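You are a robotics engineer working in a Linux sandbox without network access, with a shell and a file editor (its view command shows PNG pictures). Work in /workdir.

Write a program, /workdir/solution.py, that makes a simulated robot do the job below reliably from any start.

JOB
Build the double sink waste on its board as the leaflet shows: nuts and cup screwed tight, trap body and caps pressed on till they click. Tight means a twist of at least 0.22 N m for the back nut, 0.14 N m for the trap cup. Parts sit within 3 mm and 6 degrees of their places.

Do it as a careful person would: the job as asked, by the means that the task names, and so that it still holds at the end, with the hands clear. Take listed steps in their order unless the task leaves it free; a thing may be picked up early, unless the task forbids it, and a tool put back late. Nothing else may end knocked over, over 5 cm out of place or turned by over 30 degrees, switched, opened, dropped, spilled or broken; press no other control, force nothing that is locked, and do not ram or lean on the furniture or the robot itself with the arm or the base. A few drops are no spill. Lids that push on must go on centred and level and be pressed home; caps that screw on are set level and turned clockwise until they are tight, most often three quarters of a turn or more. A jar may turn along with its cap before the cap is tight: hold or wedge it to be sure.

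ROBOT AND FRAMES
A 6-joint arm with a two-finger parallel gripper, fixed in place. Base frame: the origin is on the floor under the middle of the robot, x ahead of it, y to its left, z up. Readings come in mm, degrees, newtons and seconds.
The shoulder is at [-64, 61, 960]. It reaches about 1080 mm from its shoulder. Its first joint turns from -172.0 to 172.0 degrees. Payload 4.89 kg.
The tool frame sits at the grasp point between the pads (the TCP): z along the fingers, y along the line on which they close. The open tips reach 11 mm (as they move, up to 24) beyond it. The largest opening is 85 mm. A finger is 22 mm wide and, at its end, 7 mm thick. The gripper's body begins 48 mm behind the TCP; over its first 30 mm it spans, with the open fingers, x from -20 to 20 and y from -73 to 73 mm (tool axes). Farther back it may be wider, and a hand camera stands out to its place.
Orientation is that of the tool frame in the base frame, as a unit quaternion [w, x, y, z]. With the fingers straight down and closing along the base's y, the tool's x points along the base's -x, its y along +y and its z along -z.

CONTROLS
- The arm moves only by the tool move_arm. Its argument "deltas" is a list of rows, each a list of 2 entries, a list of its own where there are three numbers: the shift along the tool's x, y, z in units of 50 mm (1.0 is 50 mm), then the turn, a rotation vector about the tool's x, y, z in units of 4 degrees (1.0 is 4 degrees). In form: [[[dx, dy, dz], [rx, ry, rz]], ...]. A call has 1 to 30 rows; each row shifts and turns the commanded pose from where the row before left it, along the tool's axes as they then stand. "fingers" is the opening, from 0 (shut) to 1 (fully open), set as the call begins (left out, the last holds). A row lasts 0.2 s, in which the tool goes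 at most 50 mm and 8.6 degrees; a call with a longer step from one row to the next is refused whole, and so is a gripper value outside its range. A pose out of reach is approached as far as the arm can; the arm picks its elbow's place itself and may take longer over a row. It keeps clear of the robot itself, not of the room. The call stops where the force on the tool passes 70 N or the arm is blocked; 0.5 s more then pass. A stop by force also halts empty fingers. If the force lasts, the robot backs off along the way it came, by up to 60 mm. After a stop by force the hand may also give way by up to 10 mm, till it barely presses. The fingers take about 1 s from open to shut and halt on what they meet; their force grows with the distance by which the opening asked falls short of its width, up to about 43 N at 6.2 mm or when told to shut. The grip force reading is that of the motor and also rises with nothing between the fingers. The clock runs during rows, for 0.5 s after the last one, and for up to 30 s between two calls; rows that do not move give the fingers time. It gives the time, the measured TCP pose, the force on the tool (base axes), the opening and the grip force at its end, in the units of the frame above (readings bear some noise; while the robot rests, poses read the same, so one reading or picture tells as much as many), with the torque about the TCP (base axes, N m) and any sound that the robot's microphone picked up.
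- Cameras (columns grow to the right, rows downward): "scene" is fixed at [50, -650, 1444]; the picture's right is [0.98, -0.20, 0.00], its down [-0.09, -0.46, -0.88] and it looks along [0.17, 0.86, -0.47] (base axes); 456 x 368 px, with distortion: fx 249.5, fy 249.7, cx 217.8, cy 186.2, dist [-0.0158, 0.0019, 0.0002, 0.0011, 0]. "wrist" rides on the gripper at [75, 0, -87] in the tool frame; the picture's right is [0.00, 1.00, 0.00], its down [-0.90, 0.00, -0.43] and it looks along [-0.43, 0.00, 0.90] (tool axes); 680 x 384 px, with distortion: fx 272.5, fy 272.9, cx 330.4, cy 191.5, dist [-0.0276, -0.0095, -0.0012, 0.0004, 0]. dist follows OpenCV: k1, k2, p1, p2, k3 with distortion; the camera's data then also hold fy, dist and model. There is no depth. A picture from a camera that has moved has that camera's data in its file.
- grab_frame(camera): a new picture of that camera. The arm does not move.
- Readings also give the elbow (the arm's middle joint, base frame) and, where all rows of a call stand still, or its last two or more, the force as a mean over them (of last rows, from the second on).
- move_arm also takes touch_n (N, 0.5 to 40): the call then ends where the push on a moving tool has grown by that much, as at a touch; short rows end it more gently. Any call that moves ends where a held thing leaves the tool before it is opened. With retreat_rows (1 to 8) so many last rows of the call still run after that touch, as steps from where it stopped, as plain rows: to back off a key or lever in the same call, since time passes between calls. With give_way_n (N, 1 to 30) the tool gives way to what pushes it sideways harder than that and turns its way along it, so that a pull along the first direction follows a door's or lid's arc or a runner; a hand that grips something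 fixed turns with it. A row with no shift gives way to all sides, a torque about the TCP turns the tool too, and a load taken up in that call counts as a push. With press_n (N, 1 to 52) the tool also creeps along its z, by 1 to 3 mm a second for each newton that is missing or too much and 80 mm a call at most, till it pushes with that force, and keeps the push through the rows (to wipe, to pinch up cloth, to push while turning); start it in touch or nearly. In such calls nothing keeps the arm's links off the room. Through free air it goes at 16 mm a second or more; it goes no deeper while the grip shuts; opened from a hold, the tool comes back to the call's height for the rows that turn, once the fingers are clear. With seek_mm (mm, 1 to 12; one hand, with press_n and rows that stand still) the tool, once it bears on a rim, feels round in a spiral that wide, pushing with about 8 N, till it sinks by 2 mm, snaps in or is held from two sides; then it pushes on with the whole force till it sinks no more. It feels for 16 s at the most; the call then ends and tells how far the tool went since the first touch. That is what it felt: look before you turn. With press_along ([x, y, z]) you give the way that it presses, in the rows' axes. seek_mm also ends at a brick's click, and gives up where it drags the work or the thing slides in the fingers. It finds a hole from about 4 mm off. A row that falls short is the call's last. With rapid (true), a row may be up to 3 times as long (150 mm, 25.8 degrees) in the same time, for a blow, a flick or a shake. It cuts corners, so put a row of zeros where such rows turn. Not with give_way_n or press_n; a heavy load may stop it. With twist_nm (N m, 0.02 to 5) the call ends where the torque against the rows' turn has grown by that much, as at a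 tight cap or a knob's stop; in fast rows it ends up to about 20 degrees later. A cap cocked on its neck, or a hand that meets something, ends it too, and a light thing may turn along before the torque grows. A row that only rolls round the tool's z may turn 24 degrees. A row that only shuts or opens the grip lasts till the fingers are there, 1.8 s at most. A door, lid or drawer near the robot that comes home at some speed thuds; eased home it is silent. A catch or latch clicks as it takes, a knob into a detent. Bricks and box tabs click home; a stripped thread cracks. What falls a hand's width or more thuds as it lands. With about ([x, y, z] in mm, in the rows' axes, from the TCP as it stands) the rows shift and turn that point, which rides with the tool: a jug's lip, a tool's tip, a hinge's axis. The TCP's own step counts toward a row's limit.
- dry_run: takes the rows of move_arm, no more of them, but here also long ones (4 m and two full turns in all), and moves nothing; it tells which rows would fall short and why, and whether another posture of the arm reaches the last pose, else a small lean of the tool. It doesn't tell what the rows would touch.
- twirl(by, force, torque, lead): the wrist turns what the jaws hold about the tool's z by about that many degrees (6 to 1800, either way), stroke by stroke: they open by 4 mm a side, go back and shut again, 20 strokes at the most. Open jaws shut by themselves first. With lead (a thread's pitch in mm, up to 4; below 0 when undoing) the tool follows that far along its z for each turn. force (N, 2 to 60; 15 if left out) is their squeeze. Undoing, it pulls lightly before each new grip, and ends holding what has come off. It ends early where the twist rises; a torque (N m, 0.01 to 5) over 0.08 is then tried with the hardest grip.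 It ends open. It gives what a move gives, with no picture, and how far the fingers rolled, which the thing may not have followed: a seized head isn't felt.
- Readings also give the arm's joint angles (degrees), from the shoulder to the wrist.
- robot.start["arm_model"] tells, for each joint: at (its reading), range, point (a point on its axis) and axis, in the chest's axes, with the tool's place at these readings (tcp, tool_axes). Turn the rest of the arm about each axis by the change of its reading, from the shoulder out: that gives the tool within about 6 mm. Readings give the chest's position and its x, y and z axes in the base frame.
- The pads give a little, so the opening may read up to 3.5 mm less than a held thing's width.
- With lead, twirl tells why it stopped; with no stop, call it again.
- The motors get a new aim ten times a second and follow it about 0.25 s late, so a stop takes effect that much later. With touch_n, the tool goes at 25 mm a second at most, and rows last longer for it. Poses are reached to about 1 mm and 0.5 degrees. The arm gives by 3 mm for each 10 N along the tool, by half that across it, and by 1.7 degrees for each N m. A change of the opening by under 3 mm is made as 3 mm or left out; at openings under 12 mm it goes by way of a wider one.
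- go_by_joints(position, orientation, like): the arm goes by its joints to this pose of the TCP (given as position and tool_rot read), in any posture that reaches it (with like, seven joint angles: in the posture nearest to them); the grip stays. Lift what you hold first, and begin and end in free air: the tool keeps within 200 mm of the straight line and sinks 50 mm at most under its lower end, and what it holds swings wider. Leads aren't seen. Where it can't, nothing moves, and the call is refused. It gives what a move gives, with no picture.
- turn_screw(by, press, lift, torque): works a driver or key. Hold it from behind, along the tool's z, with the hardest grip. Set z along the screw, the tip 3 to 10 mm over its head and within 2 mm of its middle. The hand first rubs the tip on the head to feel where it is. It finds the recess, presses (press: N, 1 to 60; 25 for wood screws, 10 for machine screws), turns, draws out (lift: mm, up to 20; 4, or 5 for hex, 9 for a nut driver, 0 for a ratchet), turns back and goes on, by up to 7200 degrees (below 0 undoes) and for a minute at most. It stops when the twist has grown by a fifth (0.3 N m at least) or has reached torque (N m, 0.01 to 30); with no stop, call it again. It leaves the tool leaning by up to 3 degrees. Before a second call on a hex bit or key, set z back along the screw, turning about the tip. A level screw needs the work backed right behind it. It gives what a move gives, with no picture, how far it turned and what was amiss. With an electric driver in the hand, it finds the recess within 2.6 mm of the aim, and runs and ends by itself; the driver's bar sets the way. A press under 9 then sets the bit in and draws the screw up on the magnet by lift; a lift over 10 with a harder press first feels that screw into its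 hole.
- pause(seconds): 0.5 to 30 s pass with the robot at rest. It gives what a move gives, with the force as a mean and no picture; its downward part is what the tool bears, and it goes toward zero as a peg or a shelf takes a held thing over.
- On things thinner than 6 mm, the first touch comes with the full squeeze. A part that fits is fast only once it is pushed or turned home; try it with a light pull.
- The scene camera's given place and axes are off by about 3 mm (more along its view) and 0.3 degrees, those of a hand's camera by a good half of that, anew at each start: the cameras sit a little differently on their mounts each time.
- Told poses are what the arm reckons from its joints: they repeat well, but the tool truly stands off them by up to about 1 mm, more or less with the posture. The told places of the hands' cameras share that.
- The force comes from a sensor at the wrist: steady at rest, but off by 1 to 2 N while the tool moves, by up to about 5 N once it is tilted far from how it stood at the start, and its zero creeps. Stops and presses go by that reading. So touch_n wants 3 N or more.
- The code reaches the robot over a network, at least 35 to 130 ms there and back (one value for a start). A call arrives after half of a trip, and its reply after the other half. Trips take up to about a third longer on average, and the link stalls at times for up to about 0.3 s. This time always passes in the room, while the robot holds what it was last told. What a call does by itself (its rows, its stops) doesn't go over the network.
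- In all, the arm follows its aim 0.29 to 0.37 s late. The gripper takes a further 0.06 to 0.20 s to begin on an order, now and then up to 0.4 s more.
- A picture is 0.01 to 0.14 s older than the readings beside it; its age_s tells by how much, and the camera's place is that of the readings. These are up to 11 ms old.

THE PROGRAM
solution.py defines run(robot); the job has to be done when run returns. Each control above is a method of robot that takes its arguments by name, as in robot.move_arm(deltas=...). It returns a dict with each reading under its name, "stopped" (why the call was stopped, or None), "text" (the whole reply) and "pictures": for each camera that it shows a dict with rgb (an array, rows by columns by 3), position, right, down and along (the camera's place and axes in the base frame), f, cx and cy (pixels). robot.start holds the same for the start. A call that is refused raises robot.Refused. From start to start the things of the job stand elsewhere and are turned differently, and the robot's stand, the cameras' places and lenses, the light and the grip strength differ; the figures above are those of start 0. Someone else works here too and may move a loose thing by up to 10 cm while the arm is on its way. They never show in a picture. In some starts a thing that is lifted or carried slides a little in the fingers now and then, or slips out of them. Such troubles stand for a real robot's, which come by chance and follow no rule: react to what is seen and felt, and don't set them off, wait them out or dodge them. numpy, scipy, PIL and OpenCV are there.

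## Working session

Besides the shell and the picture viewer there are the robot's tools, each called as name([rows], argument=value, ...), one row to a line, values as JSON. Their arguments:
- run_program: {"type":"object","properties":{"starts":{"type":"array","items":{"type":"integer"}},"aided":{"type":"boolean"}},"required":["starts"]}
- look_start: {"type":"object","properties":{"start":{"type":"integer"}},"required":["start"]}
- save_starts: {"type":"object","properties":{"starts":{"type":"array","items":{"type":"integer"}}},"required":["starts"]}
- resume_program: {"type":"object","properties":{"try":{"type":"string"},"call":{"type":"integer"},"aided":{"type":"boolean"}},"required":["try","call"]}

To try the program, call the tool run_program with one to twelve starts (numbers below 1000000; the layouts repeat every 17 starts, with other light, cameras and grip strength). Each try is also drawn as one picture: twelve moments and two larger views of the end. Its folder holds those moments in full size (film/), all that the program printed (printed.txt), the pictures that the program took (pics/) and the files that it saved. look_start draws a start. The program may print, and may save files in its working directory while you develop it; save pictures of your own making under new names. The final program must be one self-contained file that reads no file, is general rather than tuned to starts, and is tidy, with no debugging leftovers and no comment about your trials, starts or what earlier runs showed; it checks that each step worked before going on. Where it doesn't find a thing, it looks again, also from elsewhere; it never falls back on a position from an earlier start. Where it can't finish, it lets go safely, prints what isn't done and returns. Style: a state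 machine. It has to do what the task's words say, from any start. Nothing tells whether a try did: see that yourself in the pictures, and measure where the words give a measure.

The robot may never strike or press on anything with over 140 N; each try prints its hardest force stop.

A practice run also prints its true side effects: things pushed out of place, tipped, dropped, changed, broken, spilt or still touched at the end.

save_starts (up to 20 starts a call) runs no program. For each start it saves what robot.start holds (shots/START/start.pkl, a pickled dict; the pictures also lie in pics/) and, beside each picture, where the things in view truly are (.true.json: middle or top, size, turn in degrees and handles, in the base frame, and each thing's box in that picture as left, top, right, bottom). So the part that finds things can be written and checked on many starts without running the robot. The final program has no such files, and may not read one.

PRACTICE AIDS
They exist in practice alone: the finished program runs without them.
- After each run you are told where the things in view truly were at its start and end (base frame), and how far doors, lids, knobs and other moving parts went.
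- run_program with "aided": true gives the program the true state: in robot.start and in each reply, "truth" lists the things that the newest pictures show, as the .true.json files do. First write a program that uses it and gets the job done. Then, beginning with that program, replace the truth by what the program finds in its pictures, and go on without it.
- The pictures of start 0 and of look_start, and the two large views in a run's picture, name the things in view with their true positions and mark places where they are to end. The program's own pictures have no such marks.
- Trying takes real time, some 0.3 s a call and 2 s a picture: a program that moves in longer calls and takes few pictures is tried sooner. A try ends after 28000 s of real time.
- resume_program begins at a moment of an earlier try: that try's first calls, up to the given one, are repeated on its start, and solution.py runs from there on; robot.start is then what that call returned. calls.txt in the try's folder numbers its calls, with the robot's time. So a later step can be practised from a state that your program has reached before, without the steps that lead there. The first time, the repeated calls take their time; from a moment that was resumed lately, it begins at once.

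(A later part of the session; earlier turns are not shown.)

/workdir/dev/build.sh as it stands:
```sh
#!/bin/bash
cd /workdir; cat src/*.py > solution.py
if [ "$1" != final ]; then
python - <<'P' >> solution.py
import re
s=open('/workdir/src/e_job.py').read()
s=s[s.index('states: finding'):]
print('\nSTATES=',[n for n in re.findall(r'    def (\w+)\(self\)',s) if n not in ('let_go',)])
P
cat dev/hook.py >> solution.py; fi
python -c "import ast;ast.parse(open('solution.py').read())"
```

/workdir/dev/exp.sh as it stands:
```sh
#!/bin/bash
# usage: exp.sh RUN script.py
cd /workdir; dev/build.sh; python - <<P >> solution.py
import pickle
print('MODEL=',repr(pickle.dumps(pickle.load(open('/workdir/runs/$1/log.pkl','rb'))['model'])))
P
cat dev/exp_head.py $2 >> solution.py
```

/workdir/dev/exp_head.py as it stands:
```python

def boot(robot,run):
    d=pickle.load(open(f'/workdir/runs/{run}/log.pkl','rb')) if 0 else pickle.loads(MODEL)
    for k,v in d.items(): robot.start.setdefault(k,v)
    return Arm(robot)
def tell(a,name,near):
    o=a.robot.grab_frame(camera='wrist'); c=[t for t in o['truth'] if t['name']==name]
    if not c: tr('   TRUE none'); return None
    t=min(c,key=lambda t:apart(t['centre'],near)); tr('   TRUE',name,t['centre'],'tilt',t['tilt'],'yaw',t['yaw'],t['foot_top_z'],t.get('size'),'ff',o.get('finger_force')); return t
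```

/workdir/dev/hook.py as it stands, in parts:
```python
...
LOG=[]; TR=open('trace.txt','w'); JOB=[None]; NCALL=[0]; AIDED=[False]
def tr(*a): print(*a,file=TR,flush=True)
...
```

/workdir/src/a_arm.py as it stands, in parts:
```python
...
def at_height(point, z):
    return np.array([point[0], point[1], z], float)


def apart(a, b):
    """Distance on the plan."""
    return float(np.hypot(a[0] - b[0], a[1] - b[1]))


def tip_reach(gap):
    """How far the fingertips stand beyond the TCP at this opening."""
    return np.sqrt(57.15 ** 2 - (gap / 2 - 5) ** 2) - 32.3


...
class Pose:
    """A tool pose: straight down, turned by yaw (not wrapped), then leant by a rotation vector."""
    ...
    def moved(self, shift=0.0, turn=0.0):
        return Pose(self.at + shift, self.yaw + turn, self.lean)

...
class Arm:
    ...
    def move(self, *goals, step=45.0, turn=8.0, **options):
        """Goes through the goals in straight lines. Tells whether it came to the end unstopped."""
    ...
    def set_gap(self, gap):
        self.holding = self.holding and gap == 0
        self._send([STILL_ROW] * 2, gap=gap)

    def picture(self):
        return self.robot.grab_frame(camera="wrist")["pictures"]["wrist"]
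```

```bash
cd /workdir; echo ==54; cut -c1-150 runs/028_start54/trace.txt | sed -n '1,40p' | grep -v "PIC\|lower slack"| tail -22; echo ==52;  cut -c1-150 runs/028_start52/trace.txt | sed -n '/^== check gasket/,$p' | sed -n '/^== pick/,/^== recover/p' | grep "feel_top\|press_n\|==\|!!\|INHAND\|TOUCH\|PIC" | tail -32; echo ==51; cut -c1-170 runs/028_start51/trace.txt | sed -n '/^== pick trap body/,/^== choose/p' | head -32;  cut -c1-170 runs/028_start51/trace.txt | grep -A5 "== pick trap body" | tail -6
```

```text
==54
   2    3.1 n7  [751.6, 199.4, 1099.7] y16.0 l0.5 F [ 0.  -0.4  0. ] Mz 0.02 g 85.0   
   4    4.9 n3  [707.1, 194.7, 1099.4] y0.0 l0.1 F [ 0.8  0.1 -0.1] Mz 0.0 g 85.0   
   5    6.6 n5  [707.2, 195.7, 912.4] y0.1 l0.1 F [-0.2 -0.4  0.3] Mz 0.0 g 85.0   
   7    8.0 n3  [707.4, 84.7, 872.0] y0.1 l0.2 F [-0.1  0.4  0. ] Mz -0.02 g 85.0   
   9   12.1 n16 [707.0, 84.8, 871.7] y-119.9 l0.1 F [ 0.1  0.1 -0.1] Mz 0.01 g 85.0   
  11   14.9 n5  [707.6, 304.4, 871.4] y-119.7 l0.1 F [-0.3 -0.3  0.1] Mz -0.01 g 85.0   
  13   19.7 n15 [707.6, 304.6, 871.6] y-0.2 l0.1 F [-0.2 -0.1  0. ] Mz 0.0 g 85.0   
  15   23.8 n16 [707.4, 304.9, 871.2] y120.0 l0.2 F [ 0.1 -0.2  0.1] Mz 0.01 g 85.0   
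  17   25.6 n5  [707.0, 84.9, 871.4] y120.0 l0.3 F [0.1 0.  0. ] Mz 0.02 g 85.0   
  19   29.5 n15 [707.1, 84.9, 871.7] y0.1 l0.2 F [-0.1  0.5 -0.1] Mz 0.0 g 85.0   
  21   34.4 n12 [710.3, 90.9, 871.2] y90.0 l0.1 F [-0.3 -0.6  0.1] Mz -0.01 g 26.2 {'gap': 26}  
  22   37.0 n9  [710.7, 89.4, 829.4] y90.0 l0.1 F [-0.1  0.2  0.4] Mz 0.01 g 26.2 {'touch_n': 5}  
  23   38.9 n6  [710.2, 90.9, 819.4] y89.9 l0.1 F [0.  0.1 0.6] Mz 0.0 g 26.2 {'touch_n': 4}  
   -> feel_top None 
  24   41.0 n7  [709.5, 91.0, 1100.0] y89.8 l0.1 F [ 0.  -0.3 -0.2] Mz 0.01 g 85.0 {'gap': 85.0}  
  25   44.6 n14 [654.9, 171.3, 1099.8] y16.0 l0.2 F [0.2 0.1 0.1] Mz 0.02 g 85.0   
  27   46.4 n3  [708.9, 196.4, 1100.3] y0.0 l0.1 F [-0.4 -0.3 -0.1] Mz 0.0 g 85.0   
  28   48.1 n5  [709.4, 195.8, 907.7] y0.1 l0.1 F [-0.3 -0.1  0.6] Mz 0.03 g 85.0   
  30   49.5 n3  [709.5, 85.6, 868.7] y0.1 l0.2 F [-0.2  0.4  0.1] Mz 0.02 g 85.0   
  32   53.5 n16 [709.4, 85.5, 868.5] y-119.9 l0.2 F [0.  0.  0.3] Mz -0.01 g 85.0   
  34   55.5 n5  [709.1, 305.9, 868.2] y-119.7 l0.2 F [-0.2 -0.4 -0.3] Mz 0.0 g 85.0   
  36   59.4 n15 [709.5, 305.8, 868.0] y0.0 l0.1 F [-0.6 -0.5  0.2] Mz 0.01 g 85.0   
==52
== pick gasket [703.9 643.9 719.9]
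  94 PIC 28 [762.0, 634.0, 724.0] z[720.0, 728.0] tilt 0 yaw -174.0 | [710.0, 240.0, 746.0] z[742.0, 750.0] tilt 0 yaw -159.0
!! Setback the gasket is not where it was
== recover gasket [703.9 643.9 719.9]
== pick gasket [761.  633.9 719.9]
 104 PIC 31 [762.0, 634.0, 724.0] z[720.0, 728.0] tilt 0 yaw -174.0 | [710.0, 240.0, 746.0] z[742.0, 750.0] tilt 0 yaw -159.0
 107 PIC 32 [762.0, 634.0, 724.0] z[720.0, 728.0] tilt 0 yaw -174.0 | [710.0, 240.0, 746.0] z[742.0, 750.0] tilt 0 yaw -159.0
== set_aside gasket [760.8 633.8 719.9]
 113 PIC 33 [557.0, 364.0, 737.0] z[732.0, 743.0] tilt 2 yaw -178.0 | [710.0, 240.0, 746.0] z[742.0, 750.0] tilt 0 yaw -159.0
   INHAND gasket tool xyz [-2.7 -0.2  0.4] tilt 2 yaw 
 114  219.9 n8  [570.9, 342.1, 749.4] y-143.2 l10.2 F [0.7 0.  1. ] Mz 0.02 g 7.8 {'touch_n': 5} row 8: TOUCH 
== choose gasket [560.1 365.2 719.9]
== pick gasket [560.1 365.2 719.9]
 119 PIC 34 [557.0, 365.0, 724.0] z[720.0, 728.0] tilt 0 yaw 179.0 | [710.0, 240.0, 746.0] z[742.0, 750.0] tilt 0 yaw -159.0
 122 PIC 35 [557.0, 365.0, 724.0] z[720.0, 728.0] tilt 0 yaw 179.0 | [710.0, 240.0, 746.0] z[742.0, 750.0] tilt 0 yaw -159.0
== put_on gasket [556.1 365.7 719.9]
 128 PIC 36 [710.0, 460.0, 809.0] z[805.0, 813.0] tilt 0 yaw 179.0 | [710.0, 240.0, 746.0] z[742.0, 750.0] tilt 0 yaw -159.0
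   INHAND gasket tool xyz [-0.2 -0.5  0.2] tilt 0 yaw 
== check gasket [556.1 365.7 719.9]
 134  249.5 n6  [709.5, 460.0, 795.1] y33.6 l0.2 F [0.3 0.3 0.5] Mz 0.0 g 42.5 {'touch_n': 4} row 3: TOUCH 
 135  254.0 n18 [709.4, 460.5, 789.5] y33.6 l0.6 F [-0.4  1.1  6.2] Mz -0.01 g 52.5 {'press_n': 7.0, 'gap': 51}  
   -> feel_top 768.45 
 138  260.2 n8  [709.2, 460.6, 796.9] y-26.3 l0.2 F [-0.4  0.6 -0.7] Mz -0.01 g 42.5 {'touch_n': 5} row 8: TOUCH 
 139  264.6 n18 [710.9, 462.1, 787.5] y-26.2 l0.9 F [1.3 4.2 5.8] Mz 0.02 g 51.1 {'press_n': 7.700000000000001, 'gap': 51}  
   -> feel_top 766.45 
 144  273.1 n6  [710.2, 460.1, 788.8] y-86.6 l0.2 F [-0.4 -0.2 -0.7] Mz 0.01 g 42.5 {'touch_n': 4} row 6: TOUCH 
 145  277.6 n18 [709.6, 460.0, 767.4] y-86.6 l0.2 F [-1.6 -0.6  6. ] Mz 0.0 g 59.6 {'press_n': 8.4, 'gap': 51}  
   -> feel_top 746.35 
!! Setback the gasket is not home
== recover gasket [556.1 365.7 719.9]
==51
== pick trap body [746.3 647.9 719.3]
  56  124.2 n24 [744.8, 644.7, 865.4] y-131.8 l9.9 F [ 0.   0.1 -0.5] Mz 0.03 g 62.7 {'gap': 63.0}  
  57  125.1 n1  [744.9, 644.4, 832.4] y-131.8 l9.8 F [-0.4  0.1 -0.7] Mz 0.03 g 62.7   
  58 PIC 22 [751.0, 634.0, 754.0] z[720.0, 788.0] tilt 0 yaw -166.0
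   fit trap body [746.4 648.3 719.3] yaw -75.6 share 1.00
   -> locate 0.44 [746.4 648.3 719.3]
  59  128.0 n1  [745.0, 644.6, 822.3] y-131.8 l9.9 F [-0.7  0.2 -0.5] Mz 0.02 g 62.7   
  60  129.7 n5  [743.2, 645.2, 801.3] y-131.8 l9.8 F [-0.7  0.3 -0.6] Mz -0.01 g 62.7 {'touch_n': 7.0}  
   lower slack [-0.92, 0.66, -0.06] err [-0.65, -0.22, 0.07] False
  61 PIC 23 [751.0, 634.0, 754.0] z[720.0, 788.0] tilt 0 yaw -166.0
   fit trap body [746.6 648.6 719.3] yaw -75.9 share 1.00
   -> locate 0.37 [746.6 648.6 719.3]
  62  133.1 n2  [743.1, 645.4, 801.7] y-131.8 l9.9 F [-0.5  0.3 -0.2] Mz 0.01 g 50.1 {'gap': 0}  
  63  134.3 n2  [743.4, 645.6, 827.0] y-131.8 l9.9 F [-0.3  0.4 -1.3] Mz -0.01 g 50.1   
== set_aside trap body [746.3 648.9 719.3]
  64  137.0 n3  [743.3, 645.6, 890.7] y-131.8 l9.8 F [-0.1  0.3 -1.2] Mz -0.01 g 50.1   
  65  139.4 n8  [651.3, 423.4, 890.0] y-146.4 l9.6 F [-0.3  0.  -0.8] Mz -0.01 g 50.1   
  66  142.8 n9  [759.5, 204.0, 889.6] y-161.1 l9.9 F [-0.3  0.4 -0.8] Mz 0.0 g 50.1   
  67  144.1 n3  [763.9, 203.6, 843.0] y-161.3 l11.2 F [ 0.3 -3.5 50.8] Mz 0.0 g 50.1   
  68 PIC 24 [764.0, 192.0, 799.0] z[763.0, 834.0] tilt 4 yaw 165.0
   INHAND trap body tool xyz [ 0.5 -1.2 -4.3] tilt 4 yaw 0.4
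  69  145.5 n17 [762.3, 203.6, 843.5] y-161.3 l11.3 F [-1.7 -0.5  3.6] Mz 0.03 g 50.1 {'touch_n': 5} row 4: TOUCH 
   lower slack [-3.97, -0.21, -26.3] err [2.37, 0.21, 47.8] True
  70  147.9 n2  [762.2, 203.7, 843.5] y-161.3 l11.4 F [-0.6  0.2 -0.3] Mz 0.01 g 61.3 {'gap': 61.0}  
  71  149.4 n4  [762.6, 201.5, 889.9] y-161.3 l11.4 F [-0.4  0.3 -0.5] Mz -0.01 g 61.3   
== choose trap body [766.8 205.1 719.3]
== pick trap body [766.8 205.1 719.3]
 313  599.7 n7  [766.1, 204.6, 899.8] y15.5 l0.3 F [-0.2 -0.1  0.4] Mz 0.03 g 63.3 {'gap': 63.0}  
 314  600.8 n2  [766.3, 204.9, 830.3] y15.5 l0.3 F [ 0.1 -0.1  0.2] Mz 0.03 g 63.3   
 315 PIC 52 [823.0, 264.0, 758.0] z[708.0, 808.0] tilt 90 yaw 18.0
   fit trap body [768.2 188.  719.3] yaw 16.7 share 0.07
!! Setback the trap body is not where it was
== pick trap body [766.8 205.1 719.3]
 313  599.7 n7  [766.1, 204.6, 899.8] y15.5 l0.3 F [-0.2 -0.1  0.4] Mz 0.03 g 63.3 {'gap': 63.0}  
 314  600.8 n2  [766.3, 204.9, 830.3] y15.5 l0.3 F [ 0.1 -0.1  0.2] Mz 0.03 g 63.3   
 315 PIC 52 [823.0, 264.0, 758.0] z[708.0, 808.0] tilt 90 yaw 18.0
   fit trap body [768.2 188.  719.3] yaw 16.7 share 0.07
!! Setback the trap body is not where it was
```

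```bash
cd /workdir; cat > /tmp/e1.py <<'E'
def run(robot):
    a=boot(robot,''); W=np.array([660.9,409.6,0]); G=np.array([553.8,630.5,0]); T=720
    def P(p,z,yaw=20): return Pose(at_height(p,z),yaw)
    a.move(P(a.pose.at,850)); a.move(P(G,850),gap=72)
    for w in (52,49,46,42):
        a.move(P(G,780),gap=72); t=tell(a,'gasket',G); G=np.array(t['centre'])+[0.8,0,0]
        a.move(P(G,T+0.7+tip_reach(w)),step=5,touch_n=5); a.set_gap(w); tr('ff',a._o['finger_force'],a._o['text'][-300:] if w==52 else '')
        a.move(P(G,770),step=3); t=tell(a,'gasket',G);  tr('ff',a._o['finger_force'])
        if t['centre'][2]>735: a.picture(); break
        a.move(P(G,780),gap=72)
    a.move(P(G,840),step=15); a.move(P(W,840),step=30); tell(a,'gasket',W)
    a.move(P(W,T+77+tip_reach(w)),step=5); tell(a,'gasket',W)
    a.move(P(W,T+20+tip_reach(w)),step=3,touch_n=4); tell(a,'gasket',W); a.picture()
    a.set_gap(66); tell(a,'gasket',W)
    a.move(P(W,840)); pickle.dump(dict(pics=LOG),open('log.pkl','wb'))
E
dev/exp.sh 025_start19 /tmp/e1.py
```

```text
(no output)
```

resume_program(try="025_start19", call=92, aided=true)

```text
start 19: the program ran to its end; ended at 227 s after 41 calls; force stops 0; side effects: none; picture: runs/029_start19/film.png
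truly, at the start (base frame, mm): twin pipe middle [769.0, 387.0, 766.0], turned -85.0 degrees; gasket middle [553.0, 630.0, 724.0], turned -88.0 degrees; seal ring middle [569.0, 547.0, 724.0], turned -173.0 degrees; gasket middle [553.0, -62.0, 724.0], turned -94.0 degrees; seal ring middle [572.0, 93.0, 724.0], turned -67.0 degrees; dip tube middle [786.0, -50.0, 743.0], turned 33.0 degrees; back nut middle [512.0, 464.0, 727.0], turned 163.0 degrees; blanking cap middle [560.0, 312.0, 729.0], turned 20.0 degrees; back nut middle [531.0, 211.0, 727.0], turned -86.0 degrees; blanking cap middle [533.0, 385.0, 729.0], turned -99.0 degrees; trap body middle [754.0, 635.0, 754.0], turned -121.0 degrees; trap cup middle [669.0, -79.0, 744.0], turned -149.0 degrees
truly, at the end (base frame, mm): twin pipe middle [769.0, 387.0, 766.0], turned -85.0 degrees; gasket middle [659.0, 411.0, 763.0], turned -90.0 degrees; seal ring middle [569.0, 547.0, 724.0], turned -173.0 degrees; gasket middle [660.0, 190.0, 746.0], turned -113.0 degrees; seal ring middle [572.0, 93.0, 724.0], turned -67.0 degrees; back nut middle [512.0, 464.0, 727.0], turned 163.0 degrees; blanking cap middle [560.0, 312.0, 729.0], turned 20.0 degrees; back nut middle [531.0, 211.0, 727.0], turned -86.0 degrees; blanking cap middle [533.0, 385.0, 729.0], turned -99.0 degrees; trap body middle [688.0, 607.0, 754.0], turned -120.0 degrees; trap cup middle [669.0, -79.0, 744.0], turned -149.0 degrees; leaflet middle [924.0, 213.0, 853.0], turned -89.0 degrees
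```

```bash
cd /workdir; cut -c1-170 $(ls -d runs/* | tail -1)/trace.txt | grep -v "^[a-z ]*: "
```

```text
   1  175.6 n3  [661.4, 189.3, 850.0] y20.2 l0.3 F [ 0.2  0.  -0.7] Mz 0.0 g 50.3   
   2  178.6 n11 [553.1, 630.8, 850.6] y20.3 l0.2 F [ 0.5 -0.1 -0.2] Mz 0.01 g 72.5 {'gap': 72}  
   3  179.8 n2  [553.1, 630.7, 780.1] y20.3 l0.3 F [-0.1  0.  -0.3] Mz 0.01 g 72.5 {'gap': 72}  
   TRUE gasket [553.0, 630.0, 724.0] tilt 0 yaw -88.0 [720.0, 728.0] [58.0, 58.0, 8.0] ff None
   4  182.3 n8  [553.4, 629.7, 741.3] y19.8 l0.3 F [ 0.   0.3 -0.5] Mz 0.04 g 72.5 {'touch_n': 5}  
   5  183.8 n2  [553.3, 629.7, 741.6] y19.8 l0.3 F [-0.1 -0.1  0.3] Mz 0.05 g 52.6 {'gap': 52}  
ff 1.1  [0.11, 0.05, 0.05]
finger_gap: 52.6
finger_force: 1.1
joints allow a turn about the tool's z of: [150.0, -190.0]
   6  186.6 n10 [553.1, 629.6, 769.9] y19.8 l0.3 F [ 0.4  0.1 -0.9] Mz 0.02 g 52.3   
   TRUE gasket [553.0, 630.0, 724.0] tilt 0 yaw -89.0 [720.0, 728.0] [58.0, 58.0, 8.0] ff None
ff 0.0
   7  188.4 n1  [554.1, 629.2, 779.8] y19.8 l0.3 F [ 0.   0.  -0.4] Mz 0.01 g 72.5 {'gap': 72}  
   8  189.4 n1  [554.1, 629.2, 779.7] y19.8 l0.3 F [ 0.3  0.1 -0.7] Mz 0.0 g 72.5 {'gap': 72}  
   TRUE gasket [553.0, 630.0, 724.0] tilt 0 yaw -89.0 [720.0, 728.0] [58.0, 58.0, 8.0] ff None
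   9  191.8 n8  [553.5, 629.7, 742.3] y19.8 l0.3 F [ 0.2 -0.2 -0.5] Mz 0.02 g 72.5 {'touch_n': 5}  
  10  193.6 n2  [553.3, 629.6, 742.5] y19.8 l0.3 F [0.2 0.2 0.5] Mz 0.01 g 50.3 {'gap': 49}  
ff 1.1 
  11  196.4 n10 [553.6, 629.7, 770.2] y19.8 l0.3 F [ 0.2 -0.3 -1. ] Mz -0.01 g 49.1   
   TRUE gasket [553.0, 630.0, 724.0] tilt 0 yaw -90.0 [720.0, 728.0] [58.0, 58.0, 8.0] ff None
ff 0.0
  12  198.2 n1  [553.3, 629.4, 779.9] y20.3 l0.3 F [ 0.3  0.4 -0.7] Mz 0.01 g 72.5 {'gap': 72}  
  13  199.1 n1  [553.3, 630.7, 780.0] y19.8 l0.2 F [ 0.  -0.1 -0.9] Mz 0.0 g 72.5 {'gap': 72}  
   TRUE gasket [553.0, 630.0, 724.0] tilt 0 yaw -90.0 [720.0, 728.0] [58.0, 58.0, 8.0] ff None
  14  201.6 n8  [553.6, 630.6, 742.4] y19.9 l0.1 F [0.4 0.  0.3] Mz 0.02 g 72.5 {'touch_n': 5}  
  15  203.8 n2  [553.4, 629.8, 742.8] y20.0 l0.2 F [0.  0.1 0.8] Mz 0.02 g 44.5 {'gap': 46}  
ff 1.8 
  16  206.6 n10 [553.4, 630.3, 769.6] y19.9 l0.2 F [-0.3  0.1 -1.2] Mz 0.0 g 44.5   
   TRUE gasket [552.0, 630.0, 724.0] tilt 0 yaw -92.0 [720.0, 728.0] [58.0, 58.0, 8.0] ff None
ff 0.1
  17  207.8 n1  [553.9, 630.0, 779.6] y19.9 l0.2 F [-0.1 -0.3 -0.5] Mz 0.01 g 72.5 {'gap': 72}  
  18  208.8 n1  [553.8, 630.0, 779.6] y19.9 l0.2 F [ 0.  -0.1 -0.4] Mz 0.01 g 72.5 {'gap': 72}  
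   TRUE gasket [552.0, 630.0, 724.0] tilt 0 yaw -92.0 [720.0, 728.0] [58.0, 58.0, 8.0] ff None
  19  211.3 n8  [553.3, 629.2, 743.0] y19.9 l0.2 F [ 0.1 -0.1  0. ] Mz 0.03 g 72.5 {'touch_n': 5}  
  20  213.9 n2  [552.7, 629.8, 743.0] y19.9 l0.1 F [ 0.1 -0.3  0.5] Mz 0.03 g 41.3 {'gap': 42}  
ff 2.7 
  21  216.5 n9  [553.0, 629.6, 769.3] y19.9 l0.1 F [-0.1  0.2 -1. ] Mz 0.0 g 41.3   
   TRUE gasket [552.0, 630.0, 751.0] tilt 0 yaw -92.0 [747.0, 755.0] [58.0, 58.0, 8.0] ff None
ff 1.9
  22 PIC 0 
  23  218.6 n5  [552.9, 630.0, 839.7] y19.9 l0.3 F [ 0.  -0.4 -0.9] Mz 0.01 g 41.3   
  24  221.1 n9  [661.1, 410.1, 841.2] y19.9 l0.3 F [ 0.2  0.3 -0.6] Mz 0.02 g 41.3   
   TRUE gasket [660.0, 410.0, 822.0] tilt 0 yaw -92.0 [818.0, 826.0] [58.0, 58.0, 8.0] ff None
  25  223.0 n5  [661.0, 409.8, 819.7] y19.9 l0.1 F [ 0.2 -0.1 -0.5] Mz 0.02 g 41.3   
   TRUE gasket [660.0, 410.0, 801.0] tilt 0 yaw -92.0 [797.0, 805.0] [58.0, 58.0, 8.0] ff None
  26  224.5 n20 [660.9, 410.0, 816.7] y19.9 l0.2 F [-0.2 -0.1 -0.7] Mz 0.02 g 44.1 {'touch_n': 4} row 4: TOUCH 
   TRUE gasket [660.0, 410.0, 798.0] tilt 0 yaw -92.0 [794.0, 803.0] [58.0, 58.0, 8.0] ff None
  27 PIC 1 
  28  226.3 n2  [660.9, 410.1, 816.7] y19.9 l0.2 F [-0.2 -0.2 -0.5] Mz 0.02 g 65.9 {'gap': 66}  
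   TRUE gasket [659.0, 411.0, 764.0] tilt 17 yaw -90.0 [748.0, 780.0] [58.0, 58.0, 8.0] ff None
  29  227.4 n1  [660.4, 410.0, 840.0] y19.9 l0.2 F [-0.1 -0.1 -0.6] Mz 0.01 g 65.9   
```

```bash
cd /workdir; cat > /tmp/e1.py <<'E'
def run(robot):
    a=boot(robot,''); T=720
    W=min([np.array(w,float) for w in ([661.0,409.6,0],[709.8,460.0,0])],key=lambda w:apart(w,a.pose.at))
    def P(z,yaw): return Pose(at_height(W,z),yaw)
    yaw=a.pose.yaw
    a.move(P(830,yaw),gap=43); tell(a,'gasket',W)
    a.move(P(T+44+tip_reach(43),yaw),step=4,touch_n=3); tell(a,'gasket',W)
    for k in range(4):
        a.move(a.aim.moved(turn=-40),press_n=6,turn=6); t=tell(a,'gasket',W)
    a.move(P(830,a.aim.yaw)); tell(a,'gasket',W)
E
dev/exp.sh 025_start19 /tmp/e1.py; grep -B3 -A2 "== check gasket" runs/028_start52/trace.txt | cut -c1-100 | tail -5
```

```text
 130  243.1 n2  [694.9, 481.5, 820.9] y33.6 l0.0 F [ 0.1  0.7 -0.6] Mz 0.01 g 16.3 {'gap': 16.5}  
 131  244.1 n2  [694.9, 481.4, 838.9] y33.6 l0.0 F [-1.3  0.2 -1.1] Mz 0.01 g 16.3   
== check gasket [556.1 365.7 719.9]
 132  245.6 n1  [709.2, 461.1, 839.0] y33.7 l0.0 F [-0.6 -0.1 -1.1] Mz 0.02 g 42.5 {'gap': 42}  
 133  248.3 n10 [710.1, 460.0, 795.4] y33.6 l0.2 F [0.8 0.8 0.4] Mz -0.01 g 42.5 {'touch_n': 5}  
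```

resume_program(try="025_start19", call=106, aided=true)

```text
start 19: the program ran to its end; ended at 211 s after 14 calls; force stops 0; side effects: none; picture: runs/030_start19/film.png
truly, at the start (base frame, mm): twin pipe middle [769.0, 387.0, 766.0], turned -85.0 degrees; gasket middle [553.0, 630.0, 724.0], turned -88.0 degrees; seal ring middle [569.0, 547.0, 724.0], turned -173.0 degrees; gasket middle [553.0, -62.0, 724.0], turned -94.0 degrees; seal ring middle [572.0, 93.0, 724.0], turned -67.0 degrees; dip tube middle [786.0, -50.0, 743.0], turned 33.0 degrees; back nut middle [512.0, 464.0, 727.0], turned 163.0 degrees; blanking cap middle [560.0, 312.0, 729.0], turned 20.0 degrees; back nut middle [531.0, 211.0, 727.0], turned -86.0 degrees; blanking cap middle [533.0, 385.0, 729.0], turned -99.0 degrees; trap body middle [754.0, 635.0, 754.0], turned -121.0 degrees; trap cup middle [669.0, -79.0, 744.0], turned -149.0 degrees
truly, at the end (base frame, mm): twin pipe middle [769.0, 387.0, 766.0], turned -85.0 degrees; gasket middle [660.0, 410.0, 746.0], turned -89.0 degrees; seal ring middle [569.0, 547.0, 724.0], turned -173.0 degrees; gasket middle [660.0, 190.0, 746.0], turned -113.0 degrees; seal ring middle [572.0, 93.0, 724.0], turned -67.0 degrees; dip tube middle [786.0, -50.0, 743.0], turned 33.0 degrees; back nut middle [512.0, 464.0, 727.0], turned 163.0 degrees; blanking cap middle [560.0, 312.0, 729.0], turned 20.0 degrees; back nut middle [531.0, 211.0, 727.0], turned -86.0 degrees; blanking cap middle [533.0, 385.0, 729.0], turned -99.0 degrees; trap body middle [688.0, 607.0, 754.0], turned -120.0 degrees; leaflet middle [924.0, 213.0, 853.0], turned -89.0 degrees
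```

```bash
cd /workdir; cut -c1-170 $(ls -d runs/* | tail -1)/trace.txt | grep -v "^[a-z ]*: "
```

```text
   1  196.9 n1  [661.2, 409.2, 830.0] y52.1 l0.2 F [ 0.1  0.  -0.2] Mz 0.02 g 43.3 {'gap': 43}  
   TRUE gasket [660.0, 412.0, 764.0] tilt 19 yaw -89.0 [751.0, 777.0] [58.0, 58.0, 8.0] ff None
   2  199.8 n11 [661.5, 409.3, 797.2] y52.1 l0.2 F [ 0.  -0.3 -0.6] Mz 0.0 g 43.3 {'touch_n': 3} row 10: TOUCH 
   TRUE gasket [660.0, 411.0, 763.0] tilt 15 yaw -88.0 [750.0, 776.0] [58.0, 58.0, 8.0] ff None
   3  202.1 n7  [660.5, 409.6, 790.0] y12.1 l0.3 F [ 0.4 -0.3 -0.7] Mz 0.03 g 43.3 {'press_n': 6}  
   TRUE gasket [660.0, 410.0, 746.0] tilt 0 yaw -89.0 [742.0, 750.0] [58.0, 58.0, 8.0] ff None
   4  204.4 n7  [661.1, 409.5, 787.7] y-28.0 l0.4 F [-2.3  2.8  6.5] Mz 0.08 g 44.1 {'press_n': 6}  
   TRUE gasket [660.0, 410.0, 746.0] tilt 0 yaw -89.0 [742.0, 750.0] [58.0, 58.0, 8.0] ff None
   5  206.7 n7  [660.9, 409.0, 787.8] y-67.8 l0.3 F [-0.4 -0.5  3.6] Mz 0.12 g 44.1 {'press_n': 6}  
   TRUE gasket [660.0, 410.0, 746.0] tilt 0 yaw -89.0 [742.0, 750.0] [58.0, 58.0, 8.0] ff None
   6  209.6 n7  [660.9, 407.9, 789.0] y-107.7 l0.7 F [-1.7 -4.9  6.4] Mz 0.16 g 43.7 {'press_n': 6}  
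   TRUE gasket [660.0, 410.0, 746.0] tilt 0 yaw -89.0 [742.0, 750.0] [58.0, 58.0, 8.0] ff None
   7  210.7 n1  [661.5, 408.7, 830.4] y-107.7 l0.4 F [ 0.2 -0.6 -0.7] Mz 0.0 g 42.9   
   TRUE gasket [660.0, 410.0, 746.0] tilt 0 yaw -89.0 [742.0, 750.0] [58.0, 58.0, 8.0] ff None
```

```bash
cd /workdir && wc -l src/*.py && cat src/a_arm.py src/b_view.py
```

```text
  240 src/a_arm.py
  196 src/b_view.py
  293 src/c_parts.py
  202 src/d_plan.py
  379 src/e_job.py
 1310 total
"""Builds the double sink waste on its board, in the order of the leaflet.

Lengths are in mm, angles in degrees, forces in N and torques in N m.
"""
from dataclasses import dataclass, field

import cv2
import numpy as np
from scipy import ndimage
from scipy.spatial.transform import Rotation

UP = np.array([0.0, 0.0, 1.0])
FULL_GAP = 85.0
STILL_ROW = [[0, 0, 0], [0, 0, 0]]


class Setback(Exception):
    """A step went wrong in a way that another attempt may mend."""


class Slipped(Setback):
    """The held part has left the fingers."""


class GiveUp(Exception):
    """The job cannot go on."""


# ---------------------------------------------------------------- geometry

def rotation(vector):
    return Rotation.from_rotvec(np.asarray(vector, float), degrees=True).as_matrix()


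def heading(angle):
    """Level unit vector at this angle from the base's x."""
    angle = np.radians(angle)
    return np.stack([np.cos(angle), np.sin(angle), 0 * angle], -1)


def bearing(vector):
    return np.degrees(np.arctan2(vector[1], vector[0]))


def wrap(angle):
    return (angle + 180) % 360 - 180


def unit(vector):
    return vector / np.maximum(np.linalg.norm(vector, axis=-1, keepdims=True), 1e-9)


def at_height(point, z):
    return np.array([point[0], point[1], z], float)


def apart(a, b):
    """Distance on the plan."""
    return float(np.hypot(a[0] - b[0], a[1] - b[1]))


def tip_reach(gap):
    """How far the fingertips stand beyond the TCP at this opening."""
    return np.sqrt(57.15 ** 2 - (gap / 2 - 5) ** 2) - 32.3


def lean_toward(direction, angle):
    """The lean that swings the fingers from straight down toward a direction."""
    return angle * heading(direction - 90)


@dataclass
class Pose:
    """A tool pose: straight down, turned by yaw (not wrapped), then leant by a rotation vector."""
    at: np.ndarray
    yaw: float
    lean: np.ndarray = field(default_factory=lambda: np.zeros(3))

    @property
    def axes(self):
        return rotation(self.lean) @ rotation(self.yaw * UP) @ np.diag([-1.0, 1.0, -1.0])

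    def moved(self, shift=0.0, turn=0.0):
        return Pose(self.at + shift, self.yaw + turn, self.lean)

    def placed(self, at):
        return Pose(np.array(at, float), self.yaw, self.lean)

    def raised_to(self, z):
        return self.placed(at_height(self.at, z))

    def toward(self, other, share):
        return Pose(self.at + share * (other.at - self.at), self.yaw + share * (other.yaw - self.yaw),
                    self.lean + share * (other.lean - self.lean))


# ---------------------------------------------------------------- the arm

class Linkage:
    """The arm's dimensions: what it can reach, and where its links then are."""
    ROLL_LIMIT = 168.0

    def __init__(self, start):
        model = start["arm_model"]
        point, axis = np.array(model["point"]), np.array(model["axis"])
        self.hub = np.array(start["chest position"]) + point[0]
        self.upper_arm = np.linalg.norm(np.cross(point[3] - point[1], axis[1]))
        self.forearm = np.linalg.norm(np.cross(point[4] - point[3], axis[1]))
        self.side_step = (point[5] - point[0]) @ axis[1]
        self.wrist = abs((point[6] - point[5]) @ axis[5])
        self.hand = (np.array(model["tcp"]) - point[5]) @ axis[6]

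    def azimuth(self, point):
        return bearing(point - self.hub)

    def swing(self, point):
        """Angle of the first joint that puts the wrist over this point."""
        return self.azimuth(point) - np.degrees(np.arcsin(min(1.0, self.side_step / apart(point, self.hub))))

    def _wrist(self, pose):
        axes = pose.axes
        centre = pose.at - self.hand * axes[:, 2]
        side = heading(self.swing(centre) + 90)
        ahead = unit(np.cross(axes[:, 2], side))
        roll = np.degrees(np.arctan2(ahead @ axes[:, 1], -ahead @ axes[:, 0]))
        nominal = self.swing(centre) - pose.yaw
        knuckle = centre - self.wrist * ahead
        return centre, knuckle, knuckle - self.side_step * side, nominal + wrap(roll - nominal)

    def spare_reach(self, pose):
        return self.upper_arm + self.forearm - np.linalg.norm(self._wrist(pose)[2] - self.hub)

    def can_reach(self, pose, margin=6.0):
        return self.spare_reach(pose) >= margin and abs(self._wrist(pose)[3]) <= self.ROLL_LIMIT

    def within_reach(self, pose, margin=6.0):
        """The pose, drawn in toward the robot as far as is needed."""
        while self.spare_reach(pose) < margin and apart(pose.at, self.hub) > 350:
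            pose = pose.moved(-2 * heading(self.azimuth(pose.at)))
        return pose

    def balls(self, pose, gap):
        """Balls (x, y, z, radius) that cover the hand, its camera, the wrist and the forearm."""
        half, tip = gap / 2, tip_reach(gap)
        hand = [(0, 0, -63, 20), (0, 0, -115, 42), (0, 0, -170, 45), (75, 0, -100, 20)]
        for side in (-1, 1):
            hand += [(x, side * (half + 4), tip - back, 4.5) for x in (-7, 0, 7) for back in (4, 14)]
            hand += [(0, side * (half + 8), tip - 24, 10), (0, side * (half + 17), tip - 48, 14),
                     (0, side * 27, -63, 20), (0, side * 53, -63, 20), (75, side * 40, -100, 20)]
        hand = np.array(hand, float)
        hand[:, :3] = pose.at + hand[:, :3] @ pose.axes.T
        centre, knuckle, end, _ = self._wrist(pose)
        links = [(*centre, 58), (*knuckle, 58)]
        links += [(*(knuckle + share * (end - knuckle)), 66) for share in (0.5, 1.0)]
        links += [(*(end + share * (self.hub - end)), 58) for share in (0.07, 0.14, 0.21)]
        return np.vstack([hand, links])


class Arm:
    """Absolute moves made of the robot's relative rows, which act on the commanded pose."""

    def __init__(self, robot):
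        self.robot = robot
        self.linkage = Linkage(robot.start)
        self.holding = False
        self._read(robot.start)
        self.aim = self.pose

    def _read(self, reply):
        w, x, y, z = reply["tool_rot"]
        self.axes = Rotation.from_quat([x, y, z, w]).as_matrix()
        swing = np.cross(self.axes[:, 2], UP)
        lean = unit(swing) * np.degrees(np.arctan2(np.linalg.norm(swing), -self.axes[2, 2]))
        nominal = reply["joint angles"][0] - reply["joint angles"][-1]
        yaw = nominal + wrap(bearing(-rotation(-lean) @ self.axes[:, 0]) - nominal)
        self.pose = Pose(np.array(reply["position"], float), yaw, lean)
        self.force = np.array(reply.get("mean force", reply["force"]), float)
        self.twist = reply["moment"][2]
        self.gap = reply["finger_gap"]
        self.stopped = reply["stopped"] or ""
        self.clicked = any(word in str(reply.get("heard", "")) for word in ("snap", "click"))
        self.fell_short = any(key.startswith("out of reach") for key in reply)

    def _send(self, rows, gap=None, **options):
        if gap is not None:
            options["fingers"] = float(np.clip(gap / FULL_GAP, 0, 1))
        self._read(self.robot.move_arm(deltas=rows, **options))
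        if self.holding and "left the tool" in self.stopped:
            self.holding = False
            self.aim = self.pose
            raise Slipped("the part slipped out of the fingers")

    def move(self, *goals, step=45.0, turn=8.0, **options):
        """Goes through the goals in straight lines. Tells whether it came to the end unstopped."""
        path = [self.aim]
        for goal in goals:
            start = path[-1]
            angle = np.hypot(goal.yaw - start.yaw, np.linalg.norm(goal.lean - start.lean))
            count = int(max(1, np.ceil(np.linalg.norm(goal.at - start.at) / step), np.ceil(angle / turn)))
            path += [start.toward(goal, (k + 1) / count) for k in range(count)]
        for first in range(0, len(path) - 1, 30):
            leg = path[first:first + 31]
            rows = [[(a.axes.T @ (b.at - a.at) / 50).tolist(),
                     (Rotation.from_matrix(a.axes.T @ b.axes).as_rotvec(degrees=True) / 4).tolist()]
                    for a, b in zip(leg, leg[1:])]
            self._send(rows, **options)
            if "left the tool" in self.stopped:
                self.aim = self.pose
                return self.move(goals[-1], step=step, turn=turn, **options)
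            if self.stopped or self.fell_short:
                self._aim_after_stop(leg[0], leg[-1])
                return False
            self.aim = leg[-1]
        self._trim_aim("press_n" in options)
        return True

    def _aim_after_stop(self, start, end):
        line = end.at - start.at
        if "row's line" in self.stopped and line @ line > 0.01:
            self.aim = start.toward(end, np.clip((self.pose.at - start.at) @ line / (line @ line), 0, 1))
        else:
            self.aim = self.pose

    def _trim_aim(self, pressed):
        """Keeps the reckoned aim from drifting away from the robot's own."""
        if pressed:
            self.aim = self.aim.raised_to(self.pose.at[2] - 0.5 * self.force[2])
        elif np.linalg.norm(self.force) < 2 + np.linalg.norm(self.pose.lean) / 15:
            far = np.linalg.norm(self.pose.at - self.aim.at) > 1.6
            self.aim = self.aim.toward(self.pose, 0.2)
            if far:
                self.aim = self.aim.placed(self.pose.at)

    def set_gap(self, gap):
        self.holding = self.holding and gap == 0
        self._send([STILL_ROW] * 2, gap=gap)

    def picture(self):
        return self.robot.grab_frame(camera="wrist")["pictures"]["wrist"]


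# ---------------------------------------------------------------- pictures

class View:
    """One picture with its camera. mount holds the wrist camera's error: a shift and a turn in tool axes."""

    def __init__(self, picture, pose=None, gap=FULL_GAP, mount=np.zeros(6)):
        self.rgb = picture["rgb"].astype(np.float32)
        self.focal = np.array([picture["f"], picture["fy"]])
        self.middle = np.array([picture["cx"], picture["cy"]])
        self.distortion = picture["dist"]
        self.told_eye = np.array(picture["position"], float)
        self.told_axes = np.array([picture["right"], picture["down"], picture["along"]], float).T
        self.tool_axes = np.eye(3) if pose is None else pose.axes
        self.pose = pose
        self.images = {}
        self.remount(mount)
        self.clear = np.ones(self.rgb.shape[:2], np.float32)
        if pose is not None:
            self._mask_fingers(gap)

    def remount(self, mount):
        self.eye = self.told_eye + self.tool_axes @ mount[:3]
        self.axes = rotation(self.tool_axes @ mount[3:]) @ self.told_axes

    def _mask_fingers(self, gap):
        half, tip = gap / 2, tip_reach(gap)
        outlines = ([(11, half - 0.5, tip), (11, half + 8, tip), (11, half - 0.5, tip - 40), (11, half + 8, tip - 40)],
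                    [(10, half, tip - 6), (10, half + 12, tip - 6), (13, half, tip - 50), (13, half + 18, tip - 50)],
                    [(13, half, tip - 40), (13, half + 32, tip - 40), (14, half - 3, -75), (14, 75, -70)])
        for outline in outlines:
            for side in (-1, 1):
                corners = np.array([(way * x, side * y, z) for x, y, z in outline for way in (-1, 1)])
                pixels = self.project(self.pose.at + corners @ self.tool_axes.T, 0.1)
                cv2.fillConvexPoly(self.clear, cv2.convexHull(pixels.astype(np.int32)), 0)
        self.clear[-20:] = 0
        self.clear = cv2.erode(self.clear, np.ones((3, 3)))

    def project(self, points, field_of_view=0.5):
        """Pixels of these points; those far off the camera's axis land outside the picture."""
        local = (points - self.eye) @ self.axes
        depth = np.maximum(local[..., 2], field_of_view * np.linalg.norm(local, axis=-1))
        x, y = local[..., 0] / depth, local[..., 1] / depth
        k1, k2, p1, p2, k3 = self.distortion
        r2 = np.minimum(x * x + y * y, 2.5)
        gain = 1 + r2 * (k1 + r2 * (k2 + r2 * k3))
        bent = np.stack([x * gain + 2 * p1 * x * y + p2 * (r2 + 2 * x * x),
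                         y * gain + p1 * (r2 + 2 * y * y) + 2 * p2 * x * y], -1)
        return bent * self.focal + self.middle

    def sees(self, pixels):
        return sample(self.clear, pixels) > 0.99


def sample(image, pixels):
    """The image's values at an array of pixels; zero outside."""
    maps = pixels.astype(np.float32).reshape(-1, pixels.shape[-2], 2)
    return cv2.remap(image, maps, None, cv2.INTER_LINEAR).reshape(pixels.shape[:-1] + image.shape[2:])


def plan_grid(middle, half_width, cell, z):
    """A level square of points round middle."""
    steps = np.arange(-half_width, half_width + cell / 2, cell)
    x, y = np.meshgrid(middle[0] + steps, middle[1] + steps, indexing="ij")
    return np.stack([x, y, np.full_like(x, z)], -1)


def ring_kernel(inner, outer, cell):
    radius = np.linalg.norm(plan_grid((0, 0), cell * np.ceil(outer / cell), cell, 0), axis=-1)
    kernel = ((radius >= inner) & (radius <= outer)).astype(np.float32)
    return kernel / kernel.sum()


def peaks(score, spacing, count):
    """Indices of the highest local maxima, best first."""
    found = np.argwhere((score == ndimage.maximum_filter(score, spacing)) & (score > 0))
    return [tuple(index) for index in found[np.argsort(-score[tuple(found.T)])[:count]]]


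def find_edges(image, view, pixels, normals, search):
    """Along each outward normal: how far off the image falls most steeply, and by how much."""
    offsets = np.arange(-search - 2.5, search + 2.6, 0.5)
    probes = pixels[:, None] + offsets[:, None] * normals[:, None]
    fall = -ndimage.gaussian_filter1d(sample(image, probes), 1.6, axis=1, order=1, mode="nearest")
    seen = ndimage.minimum_filter1d(view.sees(probes), 9, axis=1)
    summit = (fall >= np.roll(fall, 1, 1)) & (fall > np.roll(fall, -1, 1)) & seen & (abs(offsets) <= search)
    merit = np.where(summit, fall * (1 - 0.5 * (offsets / search) ** 2), 0)
    best, rows = np.clip(merit.argmax(1), 1, len(offsets) - 2), np.arange(len(pixels))
    before, here, after = fall[rows, best - 1], fall[rows, best], fall[rows, best + 1]
    between = np.clip(0.5 * (before - after) / np.minimum(before - 2 * here + after, -1e-9), -1, 1)
    return offsets[best] + 0.5 * between, np.where(merit[rows, best] > 0, 6 * here, 0), seen[:, len(offsets) // 2]


def fit_edges(contours, guess, spread, searches):
    """Moves the parameters till the model's contours lie on the pictures' edges.

    contours(parameters) lists (view, image, least contrast, trace); trace(parameters) gives the pixels of
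    contour points and their outward normals. spread is how far each parameter may stray from the guess.
    Returns the parameters and, for each contour, the share of its visible points that lie on an edge.
    """
    guess, spread = np.array(guess, float), np.array(spread, float)
    values, shares = guess.copy(), []
    for search in searches:
        slopes, misses, shares = [], [], []
        for view, image, contrast, trace in contours(values):
            pixels, normals = trace(values)
            miss, strength, seen = find_edges(image, view, pixels, normals, search)
            good = seen & (strength > contrast)
            slope = [((trace(values + 0.05 * nudge)[0] - pixels) * normals).sum(1) / 0.05
                     for nudge in np.eye(len(values))]
            trace(values)
            slopes.append(np.array(slope).T[good])
            misses.append(miss[good])
            shares.append((int((good & (abs(miss) < 1.3)).sum()), int(seen.sum())))
        if not slopes:
            break
        slope, miss, change = np.vstack(slopes), np.concatenate(misses), np.zeros(len(values))
        for scale in (search, search / 2, search / 4, search / 4):
            weight = 1 / (1 + ((miss - slope @ change) / max(scale, 0.6)) ** 2) ** 2
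            change = np.linalg.solve((slope.T * weight) @ slope + np.diag(1 / spread ** 2),
                                     (slope.T * weight) @ miss + (guess - values) / spread ** 2)
        values = values + change
    for view, image, contrast, trace in contours(values):
        trace(values)
    return values, shares


def trace_points(view, points, along, outward):
    """Pixels and outward normals of contour points, given their tangents and outward directions."""
    pixels = view.project(points)
    tangent = unit(view.project(points + 0.1 * along) - pixels)
    normals = tangent[:, ::-1] * (1, -1)
    return pixels, normals * np.sign(((view.project(points + 0.1 * outward) - pixels) * normals).sum(1))[:, None]


# ---------------------------------------------------------------- the board

USUAL_TABLE_HEIGHT = 720.0
WASTE_SPACING, WASTE_HEIGHT = 220.0, 75.0
BORE_RADIUS = 16.0


def table_direction(pictures, hub):
    """Azimuth of the blue work table in the first pictures, or None."""
    grid = plan_grid(hub, 1000, 10, USUAL_TABLE_HEIGHT)
    blue = np.zeros(grid.shape[:2], bool)
    for picture in pictures.values():
        view = View(picture)
        colour = sample(view.rgb, view.project(grid)) + 5
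        blue |= (colour[..., 2] > 1.2 * colour[..., 0]) & (colour[..., 2] > 40)
    radius = np.linalg.norm((grid - hub)[..., :2], axis=-1)
    blue = ndimage.binary_opening(blue & (radius > 400) & (radius < 1000), np.ones((5, 5)))
    return bearing(unit((grid - hub)[blue][:, :2]).sum(0)) if blue.sum() > 200 else None


def spot_wastes(view):
    """Tops of the two wastes: black bores of the right size and spacing with wood between. None if not seen."""
    cell = 2.0
    grid = plan_grid(view.pose.at, 520, cell, USUAL_TABLE_HEIGHT + WASTE_HEIGHT)
    pixels = view.project(grid)
    shade = np.log(sample(view.rgb.mean(2), pixels) + 15)
    seen = cv2.erode(view.sees(pixels).astype(np.uint8), np.ones((19, 19)))
    score = cv2.filter2D(shade, -1, ring_kernel(17, 25, cell)) - cv2.filter2D(shade, -1, ring_kernel(0, 13, cell))
    spots = peaks(score * seen, 21, 8)
    best, best_score = None, 0.6
    for k, first in enumerate(spots):
        for second in spots[:k]:
            scale = WASTE_SPACING / apart(grid[first], grid[second])
            tops = view.eye + scale * (np.array([grid[first], grid[second]]) - view.eye)
            between = tops[0] + np.linspace(0.35, 0.65, 15)[:, None] * (tops[1] - tops[0]) - 57 * UP
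            red, _, blue = sample(view.rgb, view.project(between)).T
            merit = min(score[first], score[second]) - abs(np.log(scale))
            if 0.8 < scale < 1.25 and (red > 1.5 * blue).mean() > 0.3 and merit > best_score:
                best, best_score = tops, merit
    return best


def calibrate(views, tops):
    """Fits the wastes' tops and the camera's mounting error to the bores' rims in all these views."""
    angles = np.arange(0, 360, 9.0)

    def contours(_):
        def rim(view, k):
            def trace(values):
                view.remount(values[6:12])
                centre = at_height(values[2 * k:2 * k + 2], values[4])
                return trace_points(view, centre + values[5] * heading(angles), heading(angles + 90), heading(angles))
            return trace
        return [(view, -view.rgb.mean(2), 20, rim(view, k)) for view in views for k in (0, 1)]

    guess = [*tops[0][:2], *tops[1][:2], tops[0][2], BORE_RADIUS] + [0.0] * 6
    spread = [20, 20, 20, 20, 20, 0.5, 2, 2, 0.01, 0.2, 0.2, 0.2]
    values, shares = fit_edges(contours, guess, spread, (14, 10, 6, 3, 2, 2))
    hit, seen = np.sum(shares, 0)
    return np.array([at_height(values[:2], values[4]), at_height(values[2:4], values[4])]), values[6:], hit / max(seen, 1)
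```

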